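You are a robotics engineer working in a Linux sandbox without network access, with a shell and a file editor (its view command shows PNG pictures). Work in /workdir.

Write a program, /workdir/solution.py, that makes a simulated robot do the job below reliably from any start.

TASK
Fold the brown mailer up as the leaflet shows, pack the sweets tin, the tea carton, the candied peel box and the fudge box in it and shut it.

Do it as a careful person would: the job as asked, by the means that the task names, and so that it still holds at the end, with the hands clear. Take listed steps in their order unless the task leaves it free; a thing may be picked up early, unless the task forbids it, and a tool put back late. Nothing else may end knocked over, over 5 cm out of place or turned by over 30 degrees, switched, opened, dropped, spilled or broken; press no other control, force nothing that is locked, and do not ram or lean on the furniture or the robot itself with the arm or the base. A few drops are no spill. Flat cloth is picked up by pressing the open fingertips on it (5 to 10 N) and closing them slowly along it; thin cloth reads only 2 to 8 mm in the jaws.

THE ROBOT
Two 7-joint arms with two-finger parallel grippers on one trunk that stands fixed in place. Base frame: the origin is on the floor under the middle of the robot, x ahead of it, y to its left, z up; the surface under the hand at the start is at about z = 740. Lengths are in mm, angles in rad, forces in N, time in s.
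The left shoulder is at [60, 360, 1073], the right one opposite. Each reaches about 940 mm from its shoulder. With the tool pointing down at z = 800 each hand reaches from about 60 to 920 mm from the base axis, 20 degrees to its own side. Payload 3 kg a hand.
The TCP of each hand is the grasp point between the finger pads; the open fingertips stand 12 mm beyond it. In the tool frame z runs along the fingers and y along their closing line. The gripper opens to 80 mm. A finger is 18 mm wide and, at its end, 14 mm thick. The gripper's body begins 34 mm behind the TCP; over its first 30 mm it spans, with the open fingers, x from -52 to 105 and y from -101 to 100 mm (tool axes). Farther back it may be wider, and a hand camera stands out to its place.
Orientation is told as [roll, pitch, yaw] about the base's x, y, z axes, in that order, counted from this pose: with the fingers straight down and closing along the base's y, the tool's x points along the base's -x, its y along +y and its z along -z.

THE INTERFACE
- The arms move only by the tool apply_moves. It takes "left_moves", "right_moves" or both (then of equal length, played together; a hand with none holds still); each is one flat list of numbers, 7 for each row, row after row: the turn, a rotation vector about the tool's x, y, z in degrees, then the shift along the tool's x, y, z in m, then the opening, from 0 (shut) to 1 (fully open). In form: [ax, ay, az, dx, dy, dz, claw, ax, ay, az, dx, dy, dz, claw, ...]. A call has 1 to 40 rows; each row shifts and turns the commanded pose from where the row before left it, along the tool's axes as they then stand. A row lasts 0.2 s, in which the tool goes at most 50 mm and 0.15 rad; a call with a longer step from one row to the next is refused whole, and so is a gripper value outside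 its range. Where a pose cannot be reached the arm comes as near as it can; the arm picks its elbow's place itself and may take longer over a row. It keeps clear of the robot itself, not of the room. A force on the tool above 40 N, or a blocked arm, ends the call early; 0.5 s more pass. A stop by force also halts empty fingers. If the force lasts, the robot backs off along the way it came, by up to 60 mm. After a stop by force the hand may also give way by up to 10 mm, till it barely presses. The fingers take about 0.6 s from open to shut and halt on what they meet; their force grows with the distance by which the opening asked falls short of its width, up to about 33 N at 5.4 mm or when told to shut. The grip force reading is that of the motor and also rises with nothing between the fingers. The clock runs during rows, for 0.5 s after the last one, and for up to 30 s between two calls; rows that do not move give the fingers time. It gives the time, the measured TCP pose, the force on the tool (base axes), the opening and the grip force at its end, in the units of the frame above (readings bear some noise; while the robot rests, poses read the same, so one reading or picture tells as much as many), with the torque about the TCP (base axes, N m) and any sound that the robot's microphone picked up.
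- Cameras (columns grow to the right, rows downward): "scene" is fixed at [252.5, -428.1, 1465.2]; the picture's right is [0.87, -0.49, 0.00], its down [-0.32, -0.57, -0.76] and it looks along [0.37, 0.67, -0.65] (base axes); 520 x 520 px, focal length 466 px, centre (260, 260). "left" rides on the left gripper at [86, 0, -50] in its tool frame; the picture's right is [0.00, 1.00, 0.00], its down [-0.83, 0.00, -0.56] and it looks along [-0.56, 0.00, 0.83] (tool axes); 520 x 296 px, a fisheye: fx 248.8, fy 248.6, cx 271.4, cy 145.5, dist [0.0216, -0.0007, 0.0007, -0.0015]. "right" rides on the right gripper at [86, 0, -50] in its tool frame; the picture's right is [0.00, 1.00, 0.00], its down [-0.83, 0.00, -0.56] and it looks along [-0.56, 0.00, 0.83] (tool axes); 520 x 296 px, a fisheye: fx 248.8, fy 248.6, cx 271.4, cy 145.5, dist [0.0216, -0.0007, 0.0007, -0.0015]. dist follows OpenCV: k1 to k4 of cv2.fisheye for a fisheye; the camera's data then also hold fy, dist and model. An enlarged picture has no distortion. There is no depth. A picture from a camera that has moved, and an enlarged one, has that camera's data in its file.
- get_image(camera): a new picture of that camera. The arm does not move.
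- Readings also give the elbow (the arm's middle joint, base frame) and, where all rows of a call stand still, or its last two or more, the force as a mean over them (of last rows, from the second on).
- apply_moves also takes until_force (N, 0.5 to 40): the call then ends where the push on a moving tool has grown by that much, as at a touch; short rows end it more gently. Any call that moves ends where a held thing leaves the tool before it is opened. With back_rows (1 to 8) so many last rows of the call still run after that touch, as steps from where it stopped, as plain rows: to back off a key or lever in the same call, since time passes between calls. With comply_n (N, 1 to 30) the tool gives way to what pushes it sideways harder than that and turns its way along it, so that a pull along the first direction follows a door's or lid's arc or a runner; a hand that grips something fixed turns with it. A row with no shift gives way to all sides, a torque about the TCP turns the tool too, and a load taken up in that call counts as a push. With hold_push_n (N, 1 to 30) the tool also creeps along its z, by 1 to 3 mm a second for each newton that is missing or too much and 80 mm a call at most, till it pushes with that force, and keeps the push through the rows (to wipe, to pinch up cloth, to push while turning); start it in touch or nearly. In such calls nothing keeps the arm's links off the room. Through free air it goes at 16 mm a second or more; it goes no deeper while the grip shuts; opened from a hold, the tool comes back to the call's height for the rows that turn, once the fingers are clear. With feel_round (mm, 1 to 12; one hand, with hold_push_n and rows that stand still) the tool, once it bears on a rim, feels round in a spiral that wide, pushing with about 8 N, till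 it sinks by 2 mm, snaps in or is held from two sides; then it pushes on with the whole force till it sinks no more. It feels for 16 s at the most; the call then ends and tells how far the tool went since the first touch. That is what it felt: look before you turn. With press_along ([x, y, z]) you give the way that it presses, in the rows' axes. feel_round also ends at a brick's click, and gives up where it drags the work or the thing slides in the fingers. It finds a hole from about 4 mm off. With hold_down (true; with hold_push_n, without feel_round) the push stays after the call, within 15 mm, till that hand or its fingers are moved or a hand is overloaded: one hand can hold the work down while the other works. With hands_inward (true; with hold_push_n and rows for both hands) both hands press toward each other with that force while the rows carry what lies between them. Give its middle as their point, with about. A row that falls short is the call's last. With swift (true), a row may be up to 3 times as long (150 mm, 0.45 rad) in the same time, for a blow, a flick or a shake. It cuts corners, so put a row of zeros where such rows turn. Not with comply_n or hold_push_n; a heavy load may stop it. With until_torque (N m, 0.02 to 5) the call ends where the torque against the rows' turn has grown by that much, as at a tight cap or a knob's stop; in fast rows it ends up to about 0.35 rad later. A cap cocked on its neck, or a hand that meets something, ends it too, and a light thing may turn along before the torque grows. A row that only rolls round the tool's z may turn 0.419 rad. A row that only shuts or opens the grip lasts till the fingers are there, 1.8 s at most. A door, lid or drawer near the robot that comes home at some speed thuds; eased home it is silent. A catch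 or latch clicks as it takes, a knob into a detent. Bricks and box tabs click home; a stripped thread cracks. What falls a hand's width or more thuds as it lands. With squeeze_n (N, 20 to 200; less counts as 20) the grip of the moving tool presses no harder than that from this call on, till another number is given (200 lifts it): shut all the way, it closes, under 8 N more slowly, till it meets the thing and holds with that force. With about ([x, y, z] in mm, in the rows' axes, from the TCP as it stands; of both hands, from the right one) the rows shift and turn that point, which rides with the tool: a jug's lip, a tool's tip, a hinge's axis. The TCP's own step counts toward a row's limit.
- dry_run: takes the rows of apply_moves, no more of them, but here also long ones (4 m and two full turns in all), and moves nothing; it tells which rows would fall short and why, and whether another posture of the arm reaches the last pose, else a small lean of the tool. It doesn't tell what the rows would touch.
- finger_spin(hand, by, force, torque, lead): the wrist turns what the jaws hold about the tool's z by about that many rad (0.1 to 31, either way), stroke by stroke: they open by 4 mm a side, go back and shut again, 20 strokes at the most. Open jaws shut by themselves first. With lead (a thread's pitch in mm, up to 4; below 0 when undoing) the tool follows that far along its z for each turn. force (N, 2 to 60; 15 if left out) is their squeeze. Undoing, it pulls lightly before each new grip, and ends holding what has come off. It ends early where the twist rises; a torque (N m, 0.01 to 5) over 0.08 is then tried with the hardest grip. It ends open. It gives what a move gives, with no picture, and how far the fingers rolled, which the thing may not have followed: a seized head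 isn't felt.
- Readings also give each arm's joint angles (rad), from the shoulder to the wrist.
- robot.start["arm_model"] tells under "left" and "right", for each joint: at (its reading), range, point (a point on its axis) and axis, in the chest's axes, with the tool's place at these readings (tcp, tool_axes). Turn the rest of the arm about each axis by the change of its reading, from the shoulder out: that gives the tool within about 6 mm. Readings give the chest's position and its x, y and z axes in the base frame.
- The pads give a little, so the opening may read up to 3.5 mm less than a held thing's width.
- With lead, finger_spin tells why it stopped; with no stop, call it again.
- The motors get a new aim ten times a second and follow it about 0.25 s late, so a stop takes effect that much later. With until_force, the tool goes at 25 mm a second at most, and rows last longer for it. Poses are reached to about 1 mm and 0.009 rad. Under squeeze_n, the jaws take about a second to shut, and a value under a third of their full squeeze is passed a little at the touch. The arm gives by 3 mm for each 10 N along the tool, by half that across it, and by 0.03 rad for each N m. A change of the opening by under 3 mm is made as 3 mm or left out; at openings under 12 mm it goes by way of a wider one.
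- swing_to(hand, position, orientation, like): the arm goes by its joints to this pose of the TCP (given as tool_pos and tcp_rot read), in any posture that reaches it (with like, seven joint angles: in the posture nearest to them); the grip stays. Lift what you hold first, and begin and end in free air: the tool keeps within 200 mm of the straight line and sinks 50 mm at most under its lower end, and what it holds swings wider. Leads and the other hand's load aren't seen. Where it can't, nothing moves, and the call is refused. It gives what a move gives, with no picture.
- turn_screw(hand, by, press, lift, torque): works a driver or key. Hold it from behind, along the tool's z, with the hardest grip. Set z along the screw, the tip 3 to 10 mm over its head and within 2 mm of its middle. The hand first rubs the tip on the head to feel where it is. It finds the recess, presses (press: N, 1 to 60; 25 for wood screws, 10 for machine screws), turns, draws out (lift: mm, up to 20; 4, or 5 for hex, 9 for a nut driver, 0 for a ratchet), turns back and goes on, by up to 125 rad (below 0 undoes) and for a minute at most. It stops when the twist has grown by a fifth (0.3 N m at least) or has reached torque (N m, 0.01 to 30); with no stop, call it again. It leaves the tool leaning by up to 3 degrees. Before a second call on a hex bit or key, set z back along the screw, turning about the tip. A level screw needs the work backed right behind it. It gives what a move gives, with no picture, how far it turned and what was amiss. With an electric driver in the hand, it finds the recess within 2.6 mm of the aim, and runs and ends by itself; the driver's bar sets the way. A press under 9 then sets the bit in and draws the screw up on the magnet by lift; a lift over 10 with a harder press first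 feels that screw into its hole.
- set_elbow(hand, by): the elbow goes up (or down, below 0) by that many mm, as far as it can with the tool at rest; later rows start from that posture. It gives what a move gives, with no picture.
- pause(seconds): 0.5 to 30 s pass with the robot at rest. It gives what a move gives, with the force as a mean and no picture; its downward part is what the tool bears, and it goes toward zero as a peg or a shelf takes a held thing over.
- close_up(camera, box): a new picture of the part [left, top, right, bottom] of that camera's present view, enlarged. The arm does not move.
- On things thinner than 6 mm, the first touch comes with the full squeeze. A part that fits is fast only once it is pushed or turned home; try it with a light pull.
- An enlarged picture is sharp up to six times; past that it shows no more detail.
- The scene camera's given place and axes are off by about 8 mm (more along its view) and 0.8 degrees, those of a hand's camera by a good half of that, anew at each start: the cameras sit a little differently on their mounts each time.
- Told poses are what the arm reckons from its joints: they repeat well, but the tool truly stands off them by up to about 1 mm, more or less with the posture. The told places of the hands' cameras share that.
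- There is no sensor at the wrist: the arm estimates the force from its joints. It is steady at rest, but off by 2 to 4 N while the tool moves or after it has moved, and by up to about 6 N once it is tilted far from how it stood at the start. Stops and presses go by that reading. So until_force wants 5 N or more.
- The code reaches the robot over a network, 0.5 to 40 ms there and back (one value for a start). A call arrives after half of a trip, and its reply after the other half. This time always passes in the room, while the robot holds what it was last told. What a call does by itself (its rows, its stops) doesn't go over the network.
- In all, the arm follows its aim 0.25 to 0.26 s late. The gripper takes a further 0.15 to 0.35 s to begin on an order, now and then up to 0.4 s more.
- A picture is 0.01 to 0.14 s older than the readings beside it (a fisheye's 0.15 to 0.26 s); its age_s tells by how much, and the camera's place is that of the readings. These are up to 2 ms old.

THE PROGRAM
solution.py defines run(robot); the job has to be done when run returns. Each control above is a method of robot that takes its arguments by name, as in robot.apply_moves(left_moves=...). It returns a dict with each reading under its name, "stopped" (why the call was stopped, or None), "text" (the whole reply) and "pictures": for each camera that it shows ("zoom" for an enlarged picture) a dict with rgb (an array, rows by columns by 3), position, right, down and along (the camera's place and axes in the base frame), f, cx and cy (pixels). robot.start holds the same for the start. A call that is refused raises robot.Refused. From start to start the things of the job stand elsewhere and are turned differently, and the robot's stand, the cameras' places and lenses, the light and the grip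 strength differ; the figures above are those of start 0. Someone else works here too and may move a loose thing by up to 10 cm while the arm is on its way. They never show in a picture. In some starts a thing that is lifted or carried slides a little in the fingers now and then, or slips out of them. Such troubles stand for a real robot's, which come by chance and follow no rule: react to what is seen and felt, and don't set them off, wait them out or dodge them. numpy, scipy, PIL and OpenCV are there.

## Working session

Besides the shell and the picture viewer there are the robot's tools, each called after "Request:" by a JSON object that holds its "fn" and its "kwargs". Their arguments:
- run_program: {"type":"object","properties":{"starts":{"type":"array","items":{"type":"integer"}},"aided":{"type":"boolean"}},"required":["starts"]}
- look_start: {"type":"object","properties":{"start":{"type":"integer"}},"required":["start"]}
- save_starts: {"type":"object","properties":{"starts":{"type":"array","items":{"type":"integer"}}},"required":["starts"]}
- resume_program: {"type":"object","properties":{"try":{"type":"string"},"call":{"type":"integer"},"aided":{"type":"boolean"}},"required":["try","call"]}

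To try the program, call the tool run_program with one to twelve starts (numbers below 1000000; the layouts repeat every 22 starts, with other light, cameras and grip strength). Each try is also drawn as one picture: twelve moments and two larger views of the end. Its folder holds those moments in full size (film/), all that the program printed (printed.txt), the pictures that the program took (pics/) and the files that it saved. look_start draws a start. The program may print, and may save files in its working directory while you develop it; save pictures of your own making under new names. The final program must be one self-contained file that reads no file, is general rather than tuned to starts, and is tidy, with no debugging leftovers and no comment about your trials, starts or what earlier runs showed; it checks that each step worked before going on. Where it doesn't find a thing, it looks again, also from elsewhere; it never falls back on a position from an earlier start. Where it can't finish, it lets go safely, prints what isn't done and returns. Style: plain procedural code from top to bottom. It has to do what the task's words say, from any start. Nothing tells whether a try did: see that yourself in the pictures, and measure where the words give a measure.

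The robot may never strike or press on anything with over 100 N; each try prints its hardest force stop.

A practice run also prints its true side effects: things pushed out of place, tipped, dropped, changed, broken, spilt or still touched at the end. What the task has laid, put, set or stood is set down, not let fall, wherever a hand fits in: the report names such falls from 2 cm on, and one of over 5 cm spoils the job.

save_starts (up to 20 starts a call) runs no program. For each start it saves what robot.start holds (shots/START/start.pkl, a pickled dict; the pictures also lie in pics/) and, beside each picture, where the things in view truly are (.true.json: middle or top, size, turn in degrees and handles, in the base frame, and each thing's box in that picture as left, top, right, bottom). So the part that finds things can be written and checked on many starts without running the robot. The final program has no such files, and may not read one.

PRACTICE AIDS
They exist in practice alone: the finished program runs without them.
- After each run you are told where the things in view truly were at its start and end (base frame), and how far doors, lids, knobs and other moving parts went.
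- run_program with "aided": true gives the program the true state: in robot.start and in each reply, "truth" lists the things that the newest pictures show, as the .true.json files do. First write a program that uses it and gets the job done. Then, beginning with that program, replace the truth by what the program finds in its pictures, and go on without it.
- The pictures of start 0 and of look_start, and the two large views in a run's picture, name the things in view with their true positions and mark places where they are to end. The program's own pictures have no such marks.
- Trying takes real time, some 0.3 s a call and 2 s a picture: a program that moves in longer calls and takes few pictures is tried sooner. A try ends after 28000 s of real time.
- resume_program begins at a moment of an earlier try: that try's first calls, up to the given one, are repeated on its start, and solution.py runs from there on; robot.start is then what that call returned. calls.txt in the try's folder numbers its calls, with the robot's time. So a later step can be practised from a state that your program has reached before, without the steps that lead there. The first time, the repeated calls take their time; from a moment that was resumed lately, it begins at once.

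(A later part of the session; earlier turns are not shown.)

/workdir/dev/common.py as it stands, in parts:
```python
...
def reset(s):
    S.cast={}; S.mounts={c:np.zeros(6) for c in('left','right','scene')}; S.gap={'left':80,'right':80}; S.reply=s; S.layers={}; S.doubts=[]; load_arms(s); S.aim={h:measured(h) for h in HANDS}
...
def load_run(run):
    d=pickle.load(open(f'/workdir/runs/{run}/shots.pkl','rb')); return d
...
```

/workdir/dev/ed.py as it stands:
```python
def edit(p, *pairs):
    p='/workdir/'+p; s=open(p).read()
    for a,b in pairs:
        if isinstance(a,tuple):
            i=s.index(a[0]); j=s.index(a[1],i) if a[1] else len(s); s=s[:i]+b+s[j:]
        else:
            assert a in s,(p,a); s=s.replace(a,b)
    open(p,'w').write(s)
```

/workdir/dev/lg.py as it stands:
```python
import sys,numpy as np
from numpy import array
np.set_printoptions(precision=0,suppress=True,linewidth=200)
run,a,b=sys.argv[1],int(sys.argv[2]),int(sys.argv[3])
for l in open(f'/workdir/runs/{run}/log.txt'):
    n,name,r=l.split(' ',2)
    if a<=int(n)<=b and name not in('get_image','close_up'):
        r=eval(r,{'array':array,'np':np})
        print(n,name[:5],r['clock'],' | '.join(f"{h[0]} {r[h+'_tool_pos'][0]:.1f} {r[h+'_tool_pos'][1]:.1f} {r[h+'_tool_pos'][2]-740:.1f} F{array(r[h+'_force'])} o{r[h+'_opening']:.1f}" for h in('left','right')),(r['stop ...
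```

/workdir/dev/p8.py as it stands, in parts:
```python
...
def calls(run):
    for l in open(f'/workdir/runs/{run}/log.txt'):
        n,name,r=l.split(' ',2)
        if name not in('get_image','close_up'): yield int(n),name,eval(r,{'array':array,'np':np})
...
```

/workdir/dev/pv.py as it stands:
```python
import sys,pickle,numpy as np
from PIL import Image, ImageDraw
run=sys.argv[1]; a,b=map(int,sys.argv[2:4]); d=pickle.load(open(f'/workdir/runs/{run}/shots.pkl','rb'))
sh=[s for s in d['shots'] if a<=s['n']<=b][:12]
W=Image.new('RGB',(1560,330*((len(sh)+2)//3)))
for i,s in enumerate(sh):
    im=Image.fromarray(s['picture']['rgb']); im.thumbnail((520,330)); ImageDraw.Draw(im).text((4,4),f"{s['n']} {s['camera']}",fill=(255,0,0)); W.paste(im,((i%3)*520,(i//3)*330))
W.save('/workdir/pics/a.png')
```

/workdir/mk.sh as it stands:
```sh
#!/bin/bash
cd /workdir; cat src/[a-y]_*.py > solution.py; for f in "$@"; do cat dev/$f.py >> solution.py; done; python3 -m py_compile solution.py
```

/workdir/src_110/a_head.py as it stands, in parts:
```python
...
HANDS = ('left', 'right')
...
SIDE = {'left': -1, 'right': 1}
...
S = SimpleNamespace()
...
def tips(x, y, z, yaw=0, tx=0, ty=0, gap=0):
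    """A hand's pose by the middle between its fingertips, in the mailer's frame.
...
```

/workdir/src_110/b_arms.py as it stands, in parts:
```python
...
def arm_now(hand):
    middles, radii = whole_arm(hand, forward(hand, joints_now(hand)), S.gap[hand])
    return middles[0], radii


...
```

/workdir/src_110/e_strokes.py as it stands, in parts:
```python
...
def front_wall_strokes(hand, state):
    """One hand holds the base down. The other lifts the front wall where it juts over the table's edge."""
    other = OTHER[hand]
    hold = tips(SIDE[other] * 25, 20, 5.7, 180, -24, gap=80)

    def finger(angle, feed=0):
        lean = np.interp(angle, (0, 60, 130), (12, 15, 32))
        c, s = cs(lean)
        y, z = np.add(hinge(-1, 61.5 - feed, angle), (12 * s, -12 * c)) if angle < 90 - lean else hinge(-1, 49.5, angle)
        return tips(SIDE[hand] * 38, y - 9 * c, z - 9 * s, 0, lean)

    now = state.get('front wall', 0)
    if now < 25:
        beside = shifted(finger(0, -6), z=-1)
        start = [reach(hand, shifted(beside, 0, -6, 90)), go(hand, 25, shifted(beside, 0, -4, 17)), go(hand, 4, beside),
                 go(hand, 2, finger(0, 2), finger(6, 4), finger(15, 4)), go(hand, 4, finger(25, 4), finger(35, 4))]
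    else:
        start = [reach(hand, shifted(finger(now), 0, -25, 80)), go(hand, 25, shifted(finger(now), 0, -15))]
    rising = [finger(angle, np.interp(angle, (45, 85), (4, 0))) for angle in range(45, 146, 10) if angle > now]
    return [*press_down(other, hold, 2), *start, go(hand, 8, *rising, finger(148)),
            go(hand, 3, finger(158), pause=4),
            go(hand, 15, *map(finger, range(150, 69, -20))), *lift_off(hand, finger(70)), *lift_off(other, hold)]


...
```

Request:
{"fn": "run_program", "kwargs": {"starts": [39,40,41,50], "aided": true}}

```text
start 39: the program ran to its end; ended at 764 s after 451 calls; force stops 0; side effects: none; picture: runs/110_start39/film.png
truly, at the start (base frame, mm): brown mailer middle [440.0, 164.0, 741.0], turned -101.0 degrees; sweets tin middle [428.0, 457.0, 750.0], turned 76.0 degrees; brown mailer inside top [444.0, 163.0, 743.0], turned -101.0 degrees; tea carton middle [628.0, 462.0, 750.0], turned -138.0 degrees; candied peel box middle [612.0, 355.0, 749.0], turned 176.0 degrees; fudge box middle [756.0, 414.0, 750.0], turned -176.0 degrees; brown mailer right back ear middle [505.0, 33.0, 741.0], turned to 0.0 degrees (shut 90.0, open 0.0); brown mailer right outer wall middle [416.0, 41.0, 741.0], turned to -0.0 degrees (shut 90.0, open 0.0); brown mailer back wall middle [529.0, 147.0, 741.0], turned to -0.0 degrees (shut 90.0, open 0.0); brown mailer right wall top middle [409.0, 7.0, 741.0], turned to 0.0 degrees (shut 90.0, open 0.0); brown mailer right inner wall middle [403.0, -27.0, 741.0], turned to 0.0 degrees (shut 90.0, open 0.0); brown mailer right lid wing middle [597.0, 26.0, 741.0], turned to 0.0 degrees (shut 90.0, open 0.0); brown mailer lid middle [616.0, 130.0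, 741.0], turned to -0.0 degrees (shut 90.0, open 0.0); brown mailer right front ear middle [330.0, 67.0, 741.0], turned to -0.0 degrees (shut 90.0, open 0.0); brown mailer front wall middle [351.0, 181.0, 741.0], turned to 0.0 degrees (shut 90.0, open 0.0); brown mailer left back ear middle [550.0, 261.0, 741.0], turned to 0.0 degrees (shut 90.0, open 0.0)
truly, at the end (base frame, mm): brown mailer middle [475.0, 131.0, 741.0], turned -105.0 degrees; brown mailer right wall top middle [452.0, 44.0, 805.0], turned to 80.0 degrees (shut 90.0, open 0.0); brown mailer left wall top middle [499.0, 218.0, 805.0], turned to 78.4 degrees (shut 90.0, open 0.0); holder side middle [375.0, -185.0, 766.0], turned -90.0 degrees; holder side middle [421.0, -185.0, 766.0], turned -90.0 degrees; brown mailer right outer wall middle [451.0, 41.0, 773.0], turned to 89.6 degrees (shut 90.0, open 0.0); brown mailer left outer wall middle [499.0, 221.0, 773.0], turned to 89.7 degrees (shut 90.0, open 0.0); brown mailer right inner wall middle [453.0, 47.0, 775.0], turned to 99.2 degrees (shut 90.0, open 0.0); brown mailer right lid wing middle [455.0, 54.0, 779.0], turned to 97.2 degrees (shut 90.0, open 0.0); brown mailer left inner wall middle [498.0, 214.0, 775.0], turned to 100.9 degrees (shut 90.0, open 0.0); holder side middle [467.0, -185.0, 766.0], turned -90.0 degrees; brown mailer lid middle [475.0, 131.0, 803.0], turned to 90.7 degrees (shut 90.0, open 0.0); brown mailer front wall middle [418.0, 146.0, 773.0], turned to 89.1 degrees (shut 90.0, open 0.0); brown mailer tuck flap middle [421.0, 145.0, 773.0], turned to 88.9 degrees (shut 90.0, open 0.0); brown mailer back wall middle [532.0, 116.0, 773.0], turned to 91.2 degrees (shut 90.0, open 0.0); napkin middle [672.0, -158.0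, 757.0], its own corners [[685.0, -177.0, 740.0], [713.0, -254.0, 768.0], [567.0, -258.0, 741.0], [589.0, -81.0, 741.0]], 32% lying open
truly, parts that move: brown mailer right back ear turns from 90 (shut) to 0 (open) degrees: 0 at the start, -5.8 to 132.4 on the way, 89.5 at the end; brown mailer right outer wall turns from 90 (shut) to 0 (open) degrees: -0 at the start, -0.5 to 90.4 on the way, 89.6 at the end; brown mailer back wall turns from 90 (shut) to 0 (open) degrees: -0 at the start, -0 to 138.4 on the way, 91.2 at the end; brown mailer right wall top turns from 90 (shut) to 0 (open) degrees: 0 at the start, -0.4 to 98.3 on the way, 80 at the end; brown mailer right inner wall turns from 90 (shut) to 0 (open) degrees: 0 at the start, -0.1 to 109.2 on the way, 99.2 at the end; brown mailer right lid wing turns from 90 (shut) to 0 (open) degrees: 0 at the start, 0 to 166.6 on the way, 97.2 at the end; brown mailer lid turns from 90 (shut) to 0 (open) degrees: -0 at the start, -2 to 90.7 on the way, 90.7 at the end; brown mailer right front ear turns from 90 (shut) to 0 (open) degrees: -0 at the start, -35.4 to 141 on the way, 89.5 at the end
[11] survey (439.2,165.1,-100.8)   | off -0.9,-1.0,0.2 {'swe': (428, 458, 75), 'tea': (627, 462, 42), 'can': (611, 355, 176), 'fud': (755, 413, 4)}
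--0@11 [32] q0.80 [406. 133. -90.]   | off -0.7,-0.7,0.2
[58] q0.78 86    | off -0.8,-1.1,0.6
--1@58 [80] q0.78 19    | off -1.0,-3.0,0.5 tilt 17
--2@80 [103] q0.78 77    | off -1.0,-0.1,0.5
--3@103 [129] q0.75 78 81    | off -1.0,-0.7,0.3
--4@129 [158] q0.78 77 84    | off -0.9,-0.9,0.5
--5@158 [175] q0.76 [ 468.  134. -104.]   | off -0.6,-0.4,-0.2
[206] q0.62 90  c2  | off -0.3,-0.2,-0.6
--6@206 [237] q0.64 90  c2  | off -2.5,-0.1,0.4
--7@237    STOP 314 apply_moves stopped in row 8 (left hand): the held thing left the tool; the commanded pose is now the 
While packing the fudge box: stopped in row 8 (left hand): the held thing left the tool.
[323] q0.64 [ 462.  136. -105.] c2  | off -2.1,-0.3,0.3
[361] q0.63 [ 462.  136. -105.] c2  | off -2.1,-0.4,0.3
--8@361 [386] q0.65 101    | off -2.3,0.4,-0.2
--9@386 [411] q0.68 95    | off -1.8,-0.4,-0.5
--10@411 [429] q0.65 48    | off -1.8,-0.0,0.0
--11@429 [451] q0.66 86 86    | off -2.0,-0.1,-0.0
The mailer is folded, packed and shut.
real 1409 cpu 81 clock 763.8

start 40: the program ran to its end; ended at 755 s after 451 calls; force stops 0; side effects: none; picture: runs/110_start40/film.png
truly, at the start (base frame, mm): brown mailer middle [535.0, 90.0, 741.0], turned -72.0 degrees; sweets tin middle [402.0, 455.0, 750.0], turned -6.0 degrees; brown mailer inside top [539.0, 91.0, 743.0], turned -72.0 degrees; tea carton middle [414.0, 338.0, 750.0], turned -155.0 degrees; candied peel box middle [592.0, 313.0, 749.0], turned -103.0 degrees; fudge box middle [698.0, 381.0, 750.0], turned -148.0 degrees; brown mailer front wall middle [449.0, 63.0, 741.0], turned to 0.0 degrees (shut 90.0, open 0.0); brown mailer right front ear middle [485.0, -48.0, 741.0], turned to -0.0 degrees (shut 90.0, open 0.0); brown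 mailer right outer wall middle [573.0, -29.0, 741.0], turned to -0.0 degrees (shut 90.0, open 0.0); brown mailer left front ear middle [415.0, 174.0, 741.0], turned to -0.0 degrees (shut 90.0, open 0.0); brown mailer right wall top middle [583.0, -62.0, 741.0], turned to 0.0 degrees (shut 90.0, open 0.0); brown mailer back wall middle [621.0, 117.0, 741.0], turned to -0.0 degrees (shut 90.0, open 0.0); brown mailer left outer wall middle [497.0, 209.0, 741.0], turned to -0.0 degrees (shut 90.0, open 0.0); brown mailer right back ear middle [655.0, 6.0, 741.0], turned to 0.0 degrees (shut 90.0, open 0.0); brown mailer right inner wall middle [594.0, -95.0, 741.0], turned to 0.0 degrees (shut 90.0, open 0.0); brown mailer left wall top middle [487.0, 242.0, 741.0], turned to 0.0 degrees (shut 90.0, open 0.0)
truly, at the end (base frame, mm): holder side middle [467.0, -235.0, 766.0], turned -90.0 degrees; holder side middle [421.0, -235.0, 766.0], turned -90.0 degrees; brown mailer right wall top middle [496.0, -36.0, 805.0], turned to 79.6 degrees (shut 90.0, open 0.0); brown mailer left wall top middle [496.0, 145.0, 805.0], turned to 79.2 degrees (shut 90.0, open 0.0); holder side middle [375.0, -235.0, 766.0], turned -90.0 degrees; brown mailer right outer wall middle [497.0, -39.0, 773.0], turned to 89.7 degrees (shut 90.0, open 0.0); brown mailer left outer wall middle [496.0, 148.0, 773.0], turned to 89.7 degrees (shut 90.0, open 0.0); brown mailer left lid wing middle [497.0, 135.0, 780.0], turned to 94.2 degrees (shut 90.0, open 0.0); brown mailer right inner wall middle [496.0, -32.0, 775.0], turned to 99.7 degrees (shut 90.0, open 0.0); brown mailer left inner wall middle [496.0, 141.0, 775.0], turned to 100.0 degrees (shut 90.0, open 0.0); brown mailer lid middle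 [497.0, 55.0, 803.0], turned to 90.5 degrees (shut 90.0, open 0.0); brown mailer front wall middle [437.0, 54.0, 773.0], turned to 89.2 degrees (shut 90.0, open 0.0); napkin middle [672.0, -208.0, 757.0], its own corners [[685.0, -227.0, 740.0], [713.0, -303.0, 768.0], [567.0, -308.0, 741.0], [589.0, -131.0, 741.0]], 32% lying open; brown mailer back wall middle [555.0, 55.0, 773.0], turned to 91.1 degrees (shut 90.0, open 0.0); napkin holder middle [503.0, -470.0, 747.0], turned -90.0 degrees; lemon peg middle [680.0, -450.0, 774.0], turned -90.0 degrees
truly, parts that move: brown mailer front wall turns from 90 (shut) to 0 (open) degrees: 0 at the start, 0 to 148.8 on the way, 89.2 at the end; brown mailer right front ear turns from 90 (shut) to 0 (open) degrees: -0 at the start, -35.4 to 143.4 on the way, 89.5 at the end; brown mailer right outer wall turns from 90 (shut) to 0 (open) degrees: -0 at the start, -0.8 to 90.4 on the way, 89.7 at the end; brown mailer left front ear turns from 90 (shut) to 0 (open) degrees: -0 at the start, -35.4 to 141.5 on the way, 89.5 at the end; brown mailer right wall top turns from 90 (shut) to 0 (open) degrees: 0 at the start, -0.4 to 98.3 on the way, 79.6 at the end; brown mailer back wall turns from 90 (shut) to 0 (open) degrees: -0 at the start, -0 to 138.5 on the way, 91.1 at the end; brown mailer left outer wall turns from 90 (shut) to 0 (open) degrees: -0 at the start, -0 to 90.4 on the way, 89.7 at the end; brown mailer right back ear turns from 90 (shut) to 0 (open) degrees: 0 at the start, -5.8 to 130.5 on the way, 89.5 at the end
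[13] survey (533.6,89.2,-72.4)   | off 0.4,-1.6,-0.4 {'swe': (403, 453, 173), 'tea': (414, 336, 25), 'can': (592, 312, 77), 'fud': (697, 379, 32)}
--0@13 [35] q0.80 [412.  71. -90.]   | off 0.7,-1.4,0.1
(nolook r 54) [62] q0.79 86    | off -0.3,-1.1,-0.6
--1@62 [84] q0.74 18    | off -0.2,-3.6,-0.6 tilt 18
--2@84 [108] q0.80 78    | off 0.2,-1.3,0.4
--3@108 [126] q0.64 [ 571.   72. -121.]   | off -0.5,-1.1,0.2
[153] q0.65 76 82    | off 0.0,-1.0,-0.1
--4@153 [179] q0.66 76 80    | off 0.2,-0.7,0.3
--5@179 [217] q0.61 90  c2  | off 0.2,0.0,0.1
--6@217 [248] q0.73 90  c2  | off 0.4,-0.3,0.1
--7@248 While packing the candied peel box: it does not lie as it did.
[342] q0.69 [ 571.   73. -121.] c2  | off 0.2,-0.2,0.3
--8@342 [359] q0.71 [490.  54. -89.]   | off 0.5,-0.1,-0.1
[384] q0.69 95    | off 0.5,-0.6,-0.2
--9@384 [409] q0.69 97    | off 0.7,-0.2,-0.5
--10@409 [428] q0.72 47    | off 0.4,-0.7,0.1
--11@428 [451] q0.74 86 88    | off 0.3,-1.3,0.1
The mailer is folded, packed and shut.
real 1476 cpu 84 clock 755.3

start 41: the program ran to its end; ended at 860 s after 498 calls; force stops 0; side effects: none; picture: runs/110_start41/film.png
truly, at the start (base frame, mm): brown mailer middle [514.0, 139.0, 741.0], turned -127.0 degrees; sweets tin middle [491.0, 375.0, 750.0], turned 162.0 degrees; brown mailer inside top [517.0, 136.0, 743.0], turned -127.0 degrees; tea carton middle [506.0, 478.0, 750.0], turned -90.0 degrees; candied peel box middle [650.0, 467.0, 749.0], turned -75.0 degrees; fudge box middle [769.0, 449.0, 750.0], turned 81.0 degrees; brown mailer right outer wall middle [439.0, 39.0, 742.0], turned to 0.0 degrees (shut 90.0, open 0.0); brown mailer right back ear middle [515.0, -8.0, 742.0], turned to -0.0 degrees (shut 90.0, open 0.0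); brown mailer right wall top middle [418.0, 11.0, 742.0], turned to 0.0 degrees (shut 90.0, open 0.0); brown mailer back wall middle [586.0, 84.0, 742.0], turned to 0.1 degrees (shut 90.0, open 0.0); brown mailer right inner wall middle [397.0, -16.0, 742.0], turned to -0.0 degrees (shut 90.0, open 0.0); brown mailer right front ear middle [373.0, 100.0, 742.0], turned to 0.0 degrees (shut 90.0, open 0.0); brown mailer front wall middle [442.0, 193.0, 741.0], turned to 0.0 degrees (shut 90.0, open 0.0); brown mailer right lid wing middle [594.0, -54.0, 742.0], turned to -0.0 degrees (shut 90.0, open 0.0); brown mailer lid middle [657.0, 31.0, 742.0], turned to 0.2 degrees (shut 90.0, open 0.0); brown mailer left back ear middle [655.0, 178.0, 742.0], turned to 0.0 degrees (shut 90.0, open 0.0)
truly, at the end (base frame, mm): brown mailer middle [503.0, 110.0, 741.0], turned -85.0 degrees; holder side middle [471.0, -185.0, 766.0], turned -90.0 degrees; brown mailer left wall top middle [496.0, 200.0, 805.0], turned to 78.0 degrees (shut 90.0, open 0.0); brown mailer right wall top middle [510.0, 20.0, 805.0], turned to 79.8 degrees (shut 90.0, open 0.0); holder side middle [517.0, -185.0, 766.0], turned -90.0 degrees; holder side middle [425.0, -185.0, 766.0], turned -90.0 degrees; brown mailer left outer wall middle [496.0, 204.0, 773.0], turned to 89.7 degrees (shut 90.0, open 0.0); brown mailer right outer wall middle [511.0, 17.0, 773.0], turned to 89.6 degrees (shut 90.0, open 0.0); brown mailer left lid wing middle [497.0, 190.0, 780.0], turned to 95.5 degrees (shut 90.0, open 0.0); brown mailer left inner wall middle [496.0, 196.0, 775.0], turned to 101.2 degrees (shut 90.0, open 0.0); brown mailer right lid wing middle [510.0, 30.0, 780.0], turned to 93.8 degrees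 (shut 90.0, open 0.0); brown mailer right inner wall middle [510.0, 24.0, 775.0], turned to 99.5 degrees (shut 90.0, open 0.0); brown mailer lid middle [503.0, 110.0, 803.0], turned to 90.2 degrees (shut 90.0, open 0.0); brown mailer tuck flap middle [447.0, 106.0, 774.0], turned to 89.4 degrees (shut 90.0, open 0.0); brown mailer front wall middle [444.0, 106.0, 773.0], turned to 89.2 degrees (shut 90.0, open 0.0); brown mailer back wall middle [561.0, 115.0, 773.0], turned to 91.2 degrees (shut 90.0, open 0.0)
truly, parts that move: brown mailer right outer wall turns from 90 (shut) to 0 (open) degrees: 0 at the start, -0.4 to 90.4 on the way, 89.6 at the end; brown mailer right back ear turns from 90 (shut) to 0 (open) degrees: -0 at the start, -5.6 to 131.8 on the way, 89.5 at the end; brown mailer right wall top turns from 90 (shut) to 0 (open) degrees: 0 at the start, -0.4 to 98.3 on the way, 79.8 at the end; brown mailer back wall turns from 90 (shut) to 0 (open) degrees: 0.1 at the start, 0 to 138.3 on the way, 91.2 at the end; brown mailer right inner wall turns from 90 (shut) to 0 (open) degrees: -0 at the start, -0.1 to 108.5 on the way, 99.5 at the end; brown mailer right front ear turns from 90 (shut) to 0 (open) degrees: 0 at the start, -31 to 141.2 on the way, 89.5 at the end; brown mailer front wall turns from 90 (shut) to 0 (open) degrees: 0 at the start, 0 to 147.8 on the way, 89.2 at the end; brown mailer right lid wing turns from 90 (shut) to 0 (open) degrees: -0 at the start, -0 to 164.1 on the way, 93.8 at the end
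[11] survey (515.5,138.5,-127.1)   | off -0.5,1.5,-0.1 {'swe': (493, 375, 163), 'tea': (508, 480, 90), 'can': (653, 466, 104), 'fud': (772, 450, 80)}
[33] q0.70 [ 515.  138. -127.]   | off 0.2,0.9,0.0
--0@33 [54] q0.67 [446. 128. -98.]   | off 1.2,0.7,0.3
While raising the front wall: the right hand has no clear way to its next place.
[67] q0.68 1    | off 1.3,0.8,0.3
[88] q0.67 [455. 127. -94.]   | off 1.7,0.7,0.2
[116] q0.64 82    | off 0.6,2.6,-0.0
--1@116 [138] q0.69 19    | off 0.7,-1.5,0.4 tilt 17
--2@138 [161] q0.65 79    | off 1.8,2.2,0.1
--3@161 [179] q0.68 [562. 166. -94.]   | off 1.3,3.2,0.2
[205] q0.64 81 79    | off 1.7,2.3,-0.2
--4@205 [231] q0.65 76 82    | off 1.9,2.2,0.4
--5@231 [267] q0.66 90  c2  | off 1.3,3.1,-0.4
--6@267 [298] q0.68 90  c2  | off 0.7,2.9,-0.2
--7@298 [389] q0.61 [564. 168. -93.] c2  | off 0.8,2.8,-0.3
--8@389 [406] q0.60 [484. 109. -86.]   | off 0.8,3.1,-0.5
[431] q0.61 103    | off 0.5,3.1,-0.0
--9@431 [456] q0.61 88    | off -0.1,2.8,-0.0
--10@456 [475] q0.57 112    | off 0.0,2.7,-0.7 t!44
--11@475 [498] q0.55 85 81    | off 0.1,2.8,-0.6
The mailer is folded, packed and shut.
real 1612 cpu 103 clock 859.7

start 50: the program ran to its end; ended at 840 s after 484 calls; force stops 1, the hardest at 40 N; side effects: none; picture: runs/110_start50/film.png
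truly, at the start (base frame, mm): brown mailer middle [497.0, 153.0, 741.0], turned -37.0 degrees; sweets tin middle [428.0, 394.0, 750.0], turned 53.0 degrees; brown mailer inside top [500.0, 156.0, 743.0], turned -37.0 degrees; tea carton middle [401.0, 521.0, 750.0], turned 87.0 degrees; candied peel box middle [532.0, 490.0, 749.0], turned -78.0 degrees; fudge box middle [650.0, 528.0, 750.0], turned -11.0 degrees; brown mailer right front ear middle [537.0, 12.0, 741.0], turned to -0.0 degrees (shut 90.0, open 0.0); brown mailer front wall middle [443.0, 80.0, 741.0], turned to 0.0 degrees (shut 90.0, open 0.0); brown mailer right outer wall middle [597.0, 78.0, 741.0], turned to -0.0 degrees (shut 90.0, open 0.0); brown mailer right wall top middle [625.0, 57.0, 741.0], turned to 0.0 degrees (shut 90.0, open 0.0); brown mailer right inner wall middle [653.0, 37.0, 741.0], turned to 0.0 degrees (shut 90.0, open 0.0); holder side middle [417.0, -185.0, 766.0], turned -90.0 degrees; brown mailer left front ear middle [351.0, 151.0, 741.0], turned to -0.0 degrees (shut 90.0, open 0.0); holder side middle [371.0, -185.0, 766.0], turned -90.0 degrees; napkin middle [622.0, -158.0, 757.0], its own corners [[635.0, -176.0, 740.0], [663.0, -253.0, 768.0], [517.0, -258.0, 741.0], [539.0, -81.0, 741.0]], 32% lying open; brown mailer right back ear middle [644.0, 155.0, 741.0], turned to 0.0 degrees (shut 90.0, open 0.0)
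truly, at the end (base frame, mm): brown mailer middle [472.0, 126.0, 741.0], turned -109.0 degrees; brown mailer right wall top middle [442.0, 41.0, 805.0], turned to 80.2 degrees (shut 90.0, open 0.0); brown mailer left wall top middle [502.0, 211.0, 805.0], turned to 79.5 degrees (shut 90.0, open 0.0); holder side middle [371.0, -185.0, 766.0], turned -90.0 degrees; holder side middle [325.0, -185.0, 766.0], turned -90.0 degrees; brown mailer right front ear middle [411.0, 52.0, 772.0], turned to 89.5 degrees (shut 90.0, open 0.0); brown mailer right outer wall middle [441.0, 38.0, 773.0], turned to 89.6 degrees (shut 90.0, open 0.0); holder side middle [417.0, -185.0, 766.0], turned -90.0 degrees; brown mailer left front ear middle [470.0, 222.0, 772.0], turned to 89.5 degrees (shut 90.0, open 0.0); brown mailer right lid wing middle [446.0, 51.0, 780.0], turned to 95.8 degrees (shut 90.0, open 0.0); brown mailer right inner wall middle [444.0, 45.0, 775.0], turned to 99.1 degrees (shut 90.0, open 0.0); brown mailer left outer wall middle [503.0, 215.0, 773.0], turned to 89.7 degrees (shut 90.0, open 0.0); brown mailer left lid wing middle [498.0, 201.0, 780.0], turned to 95.7 degrees (shut 90.0, open 0.0); brown mailer left inner wall middle [500.0, 208.0, 775.0], turned to 99.7 degrees (shut 90.0, open 0.0); brown mailer lid middle [472.0, 126.0, 803.0], turned to 90.5 degrees (shut 90.0, open 0.0); brown mailer tuck flap middle [419.0, 145.0, 773.0], turned to 89.2 degrees (shut 90.0, open 0.0)
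truly, parts that move: brown mailer right front ear turns from 90 (shut) to 0 (open) degrees: -0 at the start, -37.5 to 142.4 on the way, 89.5 at the end; brown mailer front wall turns from 90 (shut) to 0 (open) degrees: 0 at the start, 0 to 149.3 on the way, 89.2 at the end; brown mailer right outer wall turns from 90 (shut) to 0 (open) degrees: -0 at the start, -0.5 to 90.4 on the way, 89.6 at the end; brown mailer right wall top turns from 90 (shut) to 0 (open) degrees: 0 at the start, -0.4 to 98.2 on the way, 80.2 at the end; brown mailer right inner wall turns from 90 (shut) to 0 (open) degrees: 0 at the start, -0.1 to 110.6 on the way, 99.1 at the end; brown mailer left front ear turns from 90 (shut) to 0 (open) degrees: -0 at the start, -37.5 to 141.7 on the way, 89.5 at the end; brown mailer right back ear turns from 90 (shut) to 0 (open) degrees: 0 at the start, -4.9 to 134.1 on the way, 89.5 at the end; brown mailer left inner wall turns from 90 (shut) to 0 (open) degrees: 0 at the start, 0 to 109.6 on the way, 99.7 at the end
[11] survey (496.9,153.7,-36.6)   | off -0.5,0.5,0.4 {'swe': (428, 395, 54), 'tea': (400, 522, 87), 'can': (531, 491, 103), 'fud': (648, 529, 169)}
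--0@11 [32] q0.75 [363. 129. -90.]   | off -0.8,-0.3,0.3
   STOP 44 apply_moves stopped in row 10 (left hand): the force on the tool passed its limit at 40 N (the reading
While raising the front wall: stopped in row 10 (left hand): the force on the tool passed its limit at 40 N (the readings are from after the stop).
[55] q0.77 3    | off -0.7,0.4,0.7
(nolook r 74) [82] q0.80 84    | off -0.3,0.4,0.2
--1@82 [104] q0.78 19    | off -0.6,-3.0,0.3 tilt 18
--2@104 [128] q0.71 78    | off -0.8,1.2,0.3
--3@128 [146] q0.70 [ 468.  129. -111.]   | off -0.9,1.2,0.9
[172] q0.74 73 81    | off -0.8,0.6,0.5
--4@172 [198] q0.70 77 82    | off -1.6,0.4,0.9
--5@198 [235] q0.71 90  c2  | off -1.8,0.5,0.3
--6@235 While rolling the right side wall over: the right fingers stand 20.5 mm apart.
[272] q0.69 49    | off -1.6,1.4,0.8
[298] q0.74 90  c2  | off -0.9,0.4,0.1
--7@298 While packing the sweets tin: it does not lie as it did.
[394] q0.70 [ 466.  131. -110.] c2  | off -1.4,0.9,0.1
--8@394 [419] q0.69 97    | off -1.4,0.4,0.9
--9@419 [444] q0.72 96    | off -1.5,0.8,-0.1
--10@444 [462] q0.72 48    | off -0.9,1.3,-0.1
--11@462 [484] q0.70 88 99    | off -1.5,0.3,0.1
The mailer is folded, packed and shut.
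real 1563 cpu 91 clock 839.5
```

```bash
cd /workdir; python3 dev/lg.py 110_start50 33 48; echo; python3 dev/lg.py 110_start50 62 74; echo; python3 dev/lg.py 110_start50 244 268; echo; python3 dev/lg.py 110_start41 55 66; python3 dev/pv.py 110_start50 36 56
```

```text
33 swing 51.2 l 387.2 153.3 96.2 F[ 1. -0.  1.] o79.7 | r 399.7 -93.3 231.9 F[1. 1. 1.] o80.0  
34 pause 52.2 l 387.4 153.5 96.4 F[ 0. -1.  1.] o79.7 | r 399.7 -93.1 232.0 F[1. 1. 1.] o80.0  
37 apply 53.5 l 387.3 153.7 21.0 F[ 3. -1.  3.] o79.7 | r 399.6 -93.2 232.0 F[1. 1. 1.] o80.0  
38 apply 54.8 l 387.4 153.6 17.5 F[-1.  1. 22.] o79.7 | r 399.4 -93.2 232.0 F[2. 1. 1.] o80.0  
39 swing 57.0 l 387.4 153.6 17.5 F[-1.  1. 22.] o79.7 | r 224.9 61.8 321.7 F[ 2. -0. -0.] o80.0  
40 swing 60.0 l 387.4 153.6 17.5 F[-1.  2. 22.] o79.7 | r 221.5 90.0 327.0 F[-1. -0. -1.] o80.0  
41 apply 62.7 l 387.4 153.6 17.5 F[-1. -0. 22.] o79.7 | r 221.5 89.2 87.2 F[-0. -0.  1.] o0.0  
42 apply 63.9 l 387.4 153.6 17.5 F[-1.  0. 22.] o79.7 | r 223.8 90.3 14.5 F[-1. -0.  0.] o0.0  
43 apply 65.4 l 387.5 153.6 17.5 F[-1.  1. 22.] o79.7 | r 227.6 90.2 -2.8 F[-1. -1.  1.] o0.0  
44 apply 67.7 l 388.8 153.5 17.7 F[3. 0. 2.] o79.6 | r 234.4 89.0 0.6 F[-1. -1.  0.] o0.0 stopped in row 10 (left hand): 
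45 apply 69.0 l 388.9 153.6 17.7 F[3. 0. 1.] o79.7 | r 221.0 89.3 60.0 F[-0. -0. -1.] o0.0  
46 apply 70.4 l 412.9 153.9 72.8 F[ 2. -1. -1.] o79.7 | r 221.3 89.3 59.6 F[-0. -0. -1.] o0.0  
47 apply 73.0 l 412.8 153.9 72.5 F[ 2. -1. -1.] o79.7 | r 221.8 89.2 299.2 F[-1. -0. -0.] o0.0  
48 swing 74.7 l 412.7 153.9 72.6 F[ 2. -1. -0.] o79.7 | r 140.2 95.5 392.7 F[ 1.  1. -0.] o0.0  

62 swing 94.1 l 389.0 154.1 17.3 F[-1.  3. 21.] o79.6 | r 227.5 63.4 325.5 F[ 1. -0.  0.] o80.0  
63 swing 97.2 l 389.0 154.1 17.3 F[-0.  3. 20.] o79.6 | r 224.2 89.2 327.3 F[-0. -1. -0.] o80.0  
64 apply 99.7 l 389.0 154.1 17.3 F[-1.  2. 21.] o79.6 | r 224.6 88.9 87.4 F[-1.  0.  1.] o0.0  
65 apply 100.8 l 389.1 154.0 17.3 F[-0.  2. 20.] o79.6 | r 226.0 88.8 14.0 F[-2.  0.  1.] o0.0  
66 apply 102.4 l 389.1 154.0 17.3 F[-1.  3. 20.] o79.6 | r 230.4 89.4 -3.2 F[-0. -1.  1.] o0.0  
67 apply 105.7 l 391.2 153.7 17.3 F[ 3.  2. 17.] o79.7 | r 239.6 88.0 11.3 F[-6. -3. -2.] o0.0  
68 apply 107.4 l 391.4 153.7 17.3 F[ 4.  1. 17.] o79.7 | r 247.3 87.9 30.1 F[-7. -4. -1.] o0.0  
69 apply 112.5 l 391.4 153.7 17.3 F[ 4.  1. 17.] o79.7 | r 331.9 91.2 38.5 F[-7. -3.  8.] o0.0  
70 apply 113.7 l 391.5 153.7 17.3 F[ 4.  2. 17.] o79.7 | r 335.2 91.4 34.2 F[-8. -4. 19.] o0.0  
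71 pause 118.2 l 391.5 153.7 17.3 F[ 4.  2. 17.] o79.7 | r 336.0 91.4 33.2 F[-6. -4. 16.] o0.0  
72 apply 120.5 l 391.5 153.7 17.3 F[ 4.  1. 17.] o79.7 | r 275.1 89.8 56.1 F[1. 1. 0.] o0.0  
73 apply 121.6 l 391.5 153.7 17.3 F[ 4.  2. 17.] o79.7 | r 274.8 89.5 135.8 F[-0. -1. -1.] o0.0  
74 apply 122.8 l 389.8 154.2 96.9 F[ 1.  1. -0.] o79.7 | r 275.3 89.5 135.5 F[-0. -1. -0.] o0.0  

244 swing 427.4 l 538.7 155.2 224.0 F[ 2. -1.  4.] o2.8 | r 350.1 97.5 201.9 F[0. 1. 0.] o79.7  
245 apply 429.5 l 538.6 155.2 224.0 F[ 1. -0.  4.] o2.8 | r 348.9 98.1 121.9 F[-0.  1. -0.] o0.0  
246 apply 430.6 l 538.7 155.3 224.0 F[ 1. -0.  2.] o2.8 | r 354.3 96.1 63.3 F[0. 1. 0.] o0.0  
247 apply 432.1 l 538.9 155.5 224.0 F[2. 0. 3.] o2.8 | r 378.5 87.3 64.3 F[-2.  2. -0.] o0.0  
248 pause 433.6 l 538.8 155.6 224.0 F[2. 0. 3.] o2.8 | r 379.0 87.3 64.4 F[-2.  2. -0.] o0.0  
249 apply 434.7 l 538.9 155.5 224.0 F[2. 1. 2.] o2.8 | r 349.7 98.0 122.0 F[ 1.  1. -1.] o0.0  
250 swing 437.3 l 538.7 155.5 224.0 F[1. 1. 4.] o2.8 | r 377.9 -89.8 157.5 F[0. 1. 1.] o0.0  
251 apply 438.4 l 563.2 221.0 226.9 F[ 1. -1.  3.] o2.8 | r 378.0 -90.0 157.2 F[1. 1. 1.] o0.0  
252 apply 439.7 l 563.2 221.4 226.8 F[ 0. -0.  5.] o2.8 | r 380.1 -83.9 77.2 F[1. 1. 1.] o0.0  
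253 apply 440.7 l 563.3 221.5 227.0 F[1. 0. 5.] o2.8 | r 385.7 -70.5 77.0 F[-0.  0.  0.] o0.0  
254 apply 442.8 l 540.2 157.2 224.8 F[3. 7. 6.] o2.8 | r 392.5 -51.5 73.8 F[-1. -2. -0.] o0.0  
255 apply 445.3 l 539.4 155.7 224.0 F[2. 4. 6.] o2.8 | r 416.3 10.7 122.8 F[ 1. -2.  1.] o44.2  
256 apply 448.1 l 539.4 155.7 224.0 F[2. 4. 6.] o2.8 | r 432.4 52.8 86.2 F[1. 1. 2.] o52.6  
257 apply 449.5 l 539.4 155.7 224.0 F[2. 4. 6.] o2.8 | r 431.3 50.6 73.5 F[-1. -2.  5.] o45.8  
258 apply 451.2 l 539.2 155.4 224.1 F[2. 4. 5.] o2.8 | r 430.8 49.7 39.7 F[1. 2. 2.] o43.1  
259 apply 453.1 l 538.9 154.5 223.9 F[1. 1. 6.] o2.8 | r 432.0 51.9 42.3 F[-0. -1.  5.] o20.5  
260 apply 455.3 l 539.3 155.6 224.2 F[1. 2. 6.] o2.8 | r 432.0 51.8 42.9 F[-0. -0.  2.] o36.7  
261 apply 456.6 l 539.0 155.1 223.9 F[0. 1. 7.] o2.8 | r 434.6 61.0 99.5 F[-1.  1.  0.] o36.6  
262 apply 458.4 l 538.8 155.1 223.9 F[0. 1. 1.] o18.8 | r 435.4 61.6 99.6 F[-1.  1.  0.] o36.6  
263 apply 459.7 l 546.0 178.9 276.6 F[ 2.  0. -0.] o18.8 | r 435.5 61.6 99.5 F[-1.  1.  0.] o36.6  
264 apply 461.2 l 547.4 179.5 276.4 F[ 1. -0.  0.] o18.8 | r 435.7 61.2 179.7 F[-2.  1. -0.] o36.6  
265 swing 465.5 l 547.0 179.2 276.6 F[ 2. -1.  1.] o18.8 | r 356.3 -66.7 241.6 F[ 1.  2. -1.] o36.6  
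266 apply 466.8 l 547.1 179.3 276.6 F[ 2. -1.  1.] o18.8 | r 356.2 -66.5 240.7 F[ 1.  2. -1.] o80.0  
267 swing 468.4 l 490.8 363.4 241.0 F[ 3. -0. -1.] o18.8 | r 356.3 -66.7 240.7 F[ 2.  2. -1.] o80.0  
268 apply 470.1 l 490.4 363.0 241.0 F[ 2.  0. -2.] o79.6 | r 356.3 -66.6 240.7 F[ 2.  2. -1.] o80.0  

55 swing 95.4 l 473.7 149.0 96.6 F[-0.  1. -0.] o80.0 | r 452.1 -95.9 232.4 F[-1.  0.  2.] o79.7  
56 pause 96.4 l 473.6 149.0 96.7 F[-0.  1. -0.] o80.0 | r 452.1 -95.8 232.3 F[-1.  0.  2.] o79.7  
59 apply 101.9 l 473.1 149.3 21.5 F[ 0.  0. -2.] o80.0 | r 451.9 -95.9 232.4 F[-1.  0.  1.] o79.7  
60 apply 103.3 l 473.5 149.1 17.9 F[-2.  1. 15.] o80.0 | r 451.9 -95.9 232.5 F[-1.  0.  1.] o79.7  
61 apply 105.3 l 495.7 146.3 66.0 F[-2.  1. -0.] o80.0 | r 452.2 -95.9 232.3 F[-1.  0.  1.] o79.7  
62 swing 106.3 l 495.8 146.3 66.4 F[-2.  1. -0.] o80.0 | r 455.2 -97.6 231.5 F[-2.  2.  3.] o79.7  
63 swing 109.1 l 514.5 342.0 232.0 F[1. 1. 0.] o80.0 | r 455.0 -97.4 231.6 F[-2.  0.  3.] o79.7  
64 pause 110.1 l 514.7 341.7 231.9 F[ 1.  1. -0.] o80.0 | r 455.0 -97.5 231.6 F[-2. -0.  3.] o79.7  
```

View /workdir/pics/a.png

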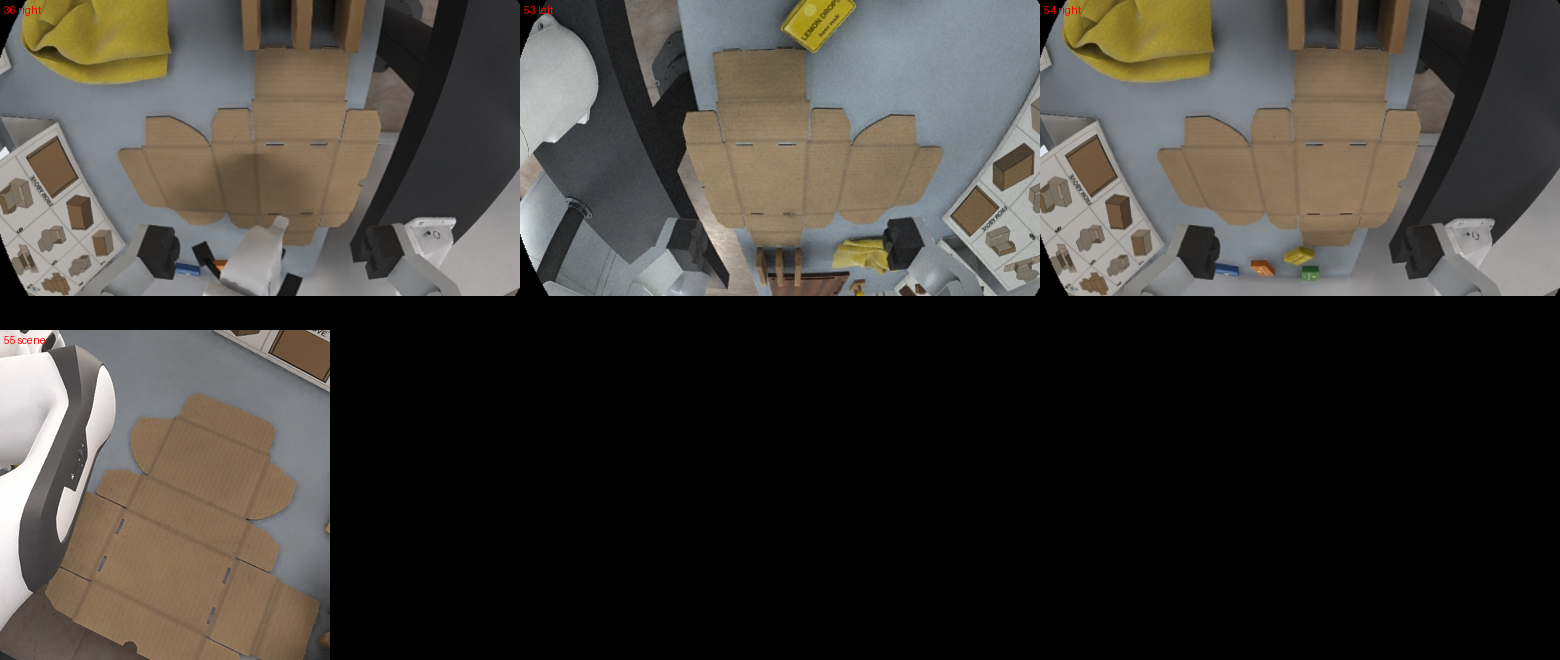

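```bash
cd /workdir; cat > dev/r2.py <<'E'
import sys; a=sys.argv[1:]; sys.argv=sys.argv[:1]
exec(open('/workdir/dev/p8.py').read().split('if args:')[0])
import glob
np.set_printoptions(precision=0,suppress=True,linewidth=200)
for run in a:
    d=load_run(run); reset(d['start']); C=list(calls(run))
    for i,(n,name,r) in enumerate(C):
        if name=='pause' and n<130 and r['clock']-C[i-1][2]['clock']>4 and min(r['left_opening'],r['right_opening'])<2:
            for n,name,r in C[i-5:i]:
                S.reply=r; S.gap={h:r[h+'_opening'] for h in HANDS}
                (A,ra),(B,rb)=arm_now('left'),arm_now('right'); dd=np.linalg.norm(A[:,None]-B,axis=2)-ra[:,None]-rb
                print(run[4:],n,'L',array(r['left_tool_pos'])-(0,0,740),array(r['left_force']),'R',array(r['right_tool_pos'])-(0,0,740),array(r['right_force']),round(dd.min()),tuple(map(int,np.unravel_index(dd.argmin(),dd.shape))))
            break
E
python3 dev/r2.py 110_start50 110_start39 110_start40 110_start41 109_start32 109_start33 109_start36 109_start37; grep "^44 " runs/110_start50/log.txt | cut -c1-1500
```

```text
start50 66 L [389. 154.  17.] [-1.  3. 20.] R [230.  89.  -3.] [-0. -1.  1.] 97 (7, 26)
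start50 67 L [391. 154.  17.] [ 3.  2. 17.] R [240.  88.  11.] [-6. -3. -2.] 82 (7, 26)
start50 68 L [391. 154.  17.] [ 4.  1. 17.] R [247.  88.  30.] [-7. -4. -1.] 67 (7, 26)
start50 69 L [391. 154.  17.] [ 4.  1. 17.] R [332.  91.  38.] [-7. -3.  8.] 33 (7, 26)
start50 70 L [392. 154.  17.] [ 4.  2. 17.] R [335.  91.  34.] [-8. -4. 19.] 30 (25, 21)
start39 43 L [430. 158.  18.] [-6.  2. 18.] R [271.  94.  -3.] [ 2. -1. -1.] 97 (7, 26)
start39 44 L [432. 157.  18.] [-3.  2. 17.] R [281.  94.  12.] [-4. -5. -5.] 84 (7, 26)
start39 45 L [433. 157.  18.] [-2.  2. 17.] R [288.  94.  31.] [-6. -3. -2.] 70 (7, 26)
start39 46 L [433. 158.  18.] [-2.  1. 17.] R [373.  95.  39.] [-5. -3.  9.] 34 (25, 21)
start39 47 L [433. 158.  18.] [-2.  2. 16.] R [376.  95.  34.] [-8. -3. 16.] 31 (25, 21)
start40 46 L [436.  96.  17.] [-4. -2. 17.] R [276.  33.  -4.] [-0.  1.  3.] 96 (7, 26)
start40 47 L [437.  96.  18.] [-0. -4. 15.] R [286.  32.  12.] [-6. -2. -1.] 81 (7, 26)
start40 48 L [438.  96.  18.] [ 2. -3. 14.] R [294.  32.  30.] [-8. -1. -0.] 67 (7, 26)
start40 49 L [438.  96.  18.] [ 2. -4. 13.] R [378.  34.  39.] [-5.  0. 11.] 32 (7, 26)
start40 50 L [438.  96.  18.] [ 2. -4. 13.] R [382.  34.  34.] [-7. -4. 22.] 29 (25, 21)
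start41 99 L [322. 174.  -3.] [0. 1. 1.] R [477. 101.  18.] [-4. -0. 18.] 98 (25, 25)
start41 100 L [332. 174.  12.] [-5.  5. -2.] R [480. 100.  18.] [ 0. -0. 15.] 86 (27, 7)
start41 101 L [340. 174.  31.] [-3.  3. -2.] R [481. 100.  18.] [ 2.  0. 14.] 71 (27, 7)
start41 102 L [424. 167.  39.] [-0.  1. 12.] R [480. 100.  18.] [ 2.  0. 14.] 34 (13, 25)
start41 103 L [428. 167.  34.] [-2. -0. 19.] R [480. 100.  18.] [ 3.  1. 13.] 32 (13, 25)
start32 67 L [434. 113.  17.] [-3.  2. 16.] R [273.  53.  -3.] [-1. -1. -0.] 96 (7, 26)
start32 68 L [436. 113.  18.] [ 1.  2. 14.] R [283.  52.  12.] [-8. -0. -3.] 82 (7, 26)
start32 69 L [437. 113.  18.] [ 3.  3. 13.] R [291.  51.  30.] [-7. -2. -0.] 66 (7, 26)
start32 70 L [437. 113.  18.] [ 3.  3. 12.] R [375.  52.  38.] [-6. -2.  9.] 33 (7, 26)
start32 71 L [437. 113.  18.] [ 3.  2. 12.] R [379.  52.  34.] [-8. -4. 20.] 31 (25, 21)
start33 47 L [380. 152.  18.] [-3.  1. 19.] R [219.  91.  -3.] [1. 0. 1.] 97 (7, 26)
start33 48 L [382. 152.  18.] [ 0.  0. 18.] R [230.  90.  12.] [-4. -0. -4.] 82 (7, 26)
start33 49 L [382. 152.  18.] [ 1.  0. 17.] R [237.  90.  30.] [-5. -2. -1.] 65 (7, 26)
start33 50 L [382. 152.  18.] [ 2.  0. 17.] R [321.  91.  39.] [-5. -2.  9.] 33 (25, 21)
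start33 51 L [382. 152.  18.] [ 2.  0. 17.] R [325.  91.  34.] [-8. -3. 20.] 30 (25, 21)
start36 45 L [432. 158.  18.] [-2.  2. 17.] R [272.  93.  -3.] [-0. -1.  1.] 98 (7, 26)
start36 46 L [433. 158.  18.] [ 2.  1. 15.] R [282.  92.  12.] [-5. -2. -3.] 84 (7, 26)
start36 47 L [434. 158.  18.] [ 3.  2. 16.] R [289.  92.  30.] [-5. -4. -2.] 70 (7, 26)
start36 48 L [434. 158.  18.] [ 3.  1. 15.] R [374.  95.  39.] [-4. -1. 11.] 35 (25, 21)
start36 49 L [434. 158.  18.] [ 4.  1. 15.] R [378.  95.  34.] [-7. -4. 18.] 32 (25, 21)
start37 45 L [385. 153.  18.] [-1.  4. 19.] R [225.  90.  -2.] [ 2. -1.  1.] 96 (7, 26)
start37 46 L [386. 153.  18.] [ 1.  3. 18.] R [234.  88.  11.] [-6. -2. -3.] 82 (7, 26)
start37 47 L [386. 153.  18.] [ 2.  3. 18.] R [242.  89.  31.] [-5. -3. -2.] 66 (7, 26)
start37 48 L [386. 153.  18.] [ 2.  3. 18.] R [326.  90.  38.] [-3. -0.  9.] 33 (25, 21)
start37 49 L [386. 153.  18.] [ 2.  4. 18.] R [330.  90.  34.] [-4. -2. 18.] 29 (25, 21)
44 apply_moves {'stopped': 'stopped in row 10 (left hand): the force on the tool passed its limit at 40 N (the readings are from after the stop); the commanded pose is now the measured one', 'clock': 67.7, 'left_tool_pos': [388.8, 153.5, 757.7], 'left_tcp_rot': [0.0, -0.41, -3.135], 'left_force': [3.2, 0.0, 1.8], 'left_ft_torque': [-0.07, 0.21, -0.01], 'left_opening': 79.6, 'left_gripper_force': 0.0, 'left_joint angles': [0.094, 0.436, 0.367, 2.478, 0.047, 0.623, -2.719], 'left_elbow': [260.0, 311.0, 1326.9], 'right_tool_pos': [234.4, 89.0, 740.6], 'right_tcp_rot': [0.0, -0.209, 0.005], 'right_force': [-0.7, -0.9, 0.0], 'right_ft_torque': [0.02, -0.03, 0.13], 'right_opening': 0.0, 'right_gripper_force': 17.0, 'right_joint angles': [1.525, 0.552, -0.3, 2.421, -0.34, 0.134, 1.602], 'right_elbow': [94.8, -128.8, 1301.0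], "right joints allow a turn about the tool's z of": [1.571, -5.76], 'chest position': [0.1, -0.1, 1072.9], 'chest axes': [[1.0, 0.0, -0.0001], [0.0, 1.0, 0.0001], [0.0001, -0.0001, 1.0]], 'stops so far': '1, the hardest at 40 N', 'stopped in row 10 (left hand)': 'the force on the tool passed its limit at 40 N (the readings are from after the stop); the commanded pose is now the measured one'}
```

```bash
cd /workdir; python3 - <<'E'
import sys; sys.path.insert(0,'dev')
from ed import edit
edit('src/e_strokes.py',("hold = tips(SIDE[other] * 25, 20, 5.7, 180, -24, gap=80)","hold = tips(SIDE[other] * 25, 20, 6.7, 180, -24, gap=80)"))
E
./mk.sh tail0
```

```text
(no output)
```

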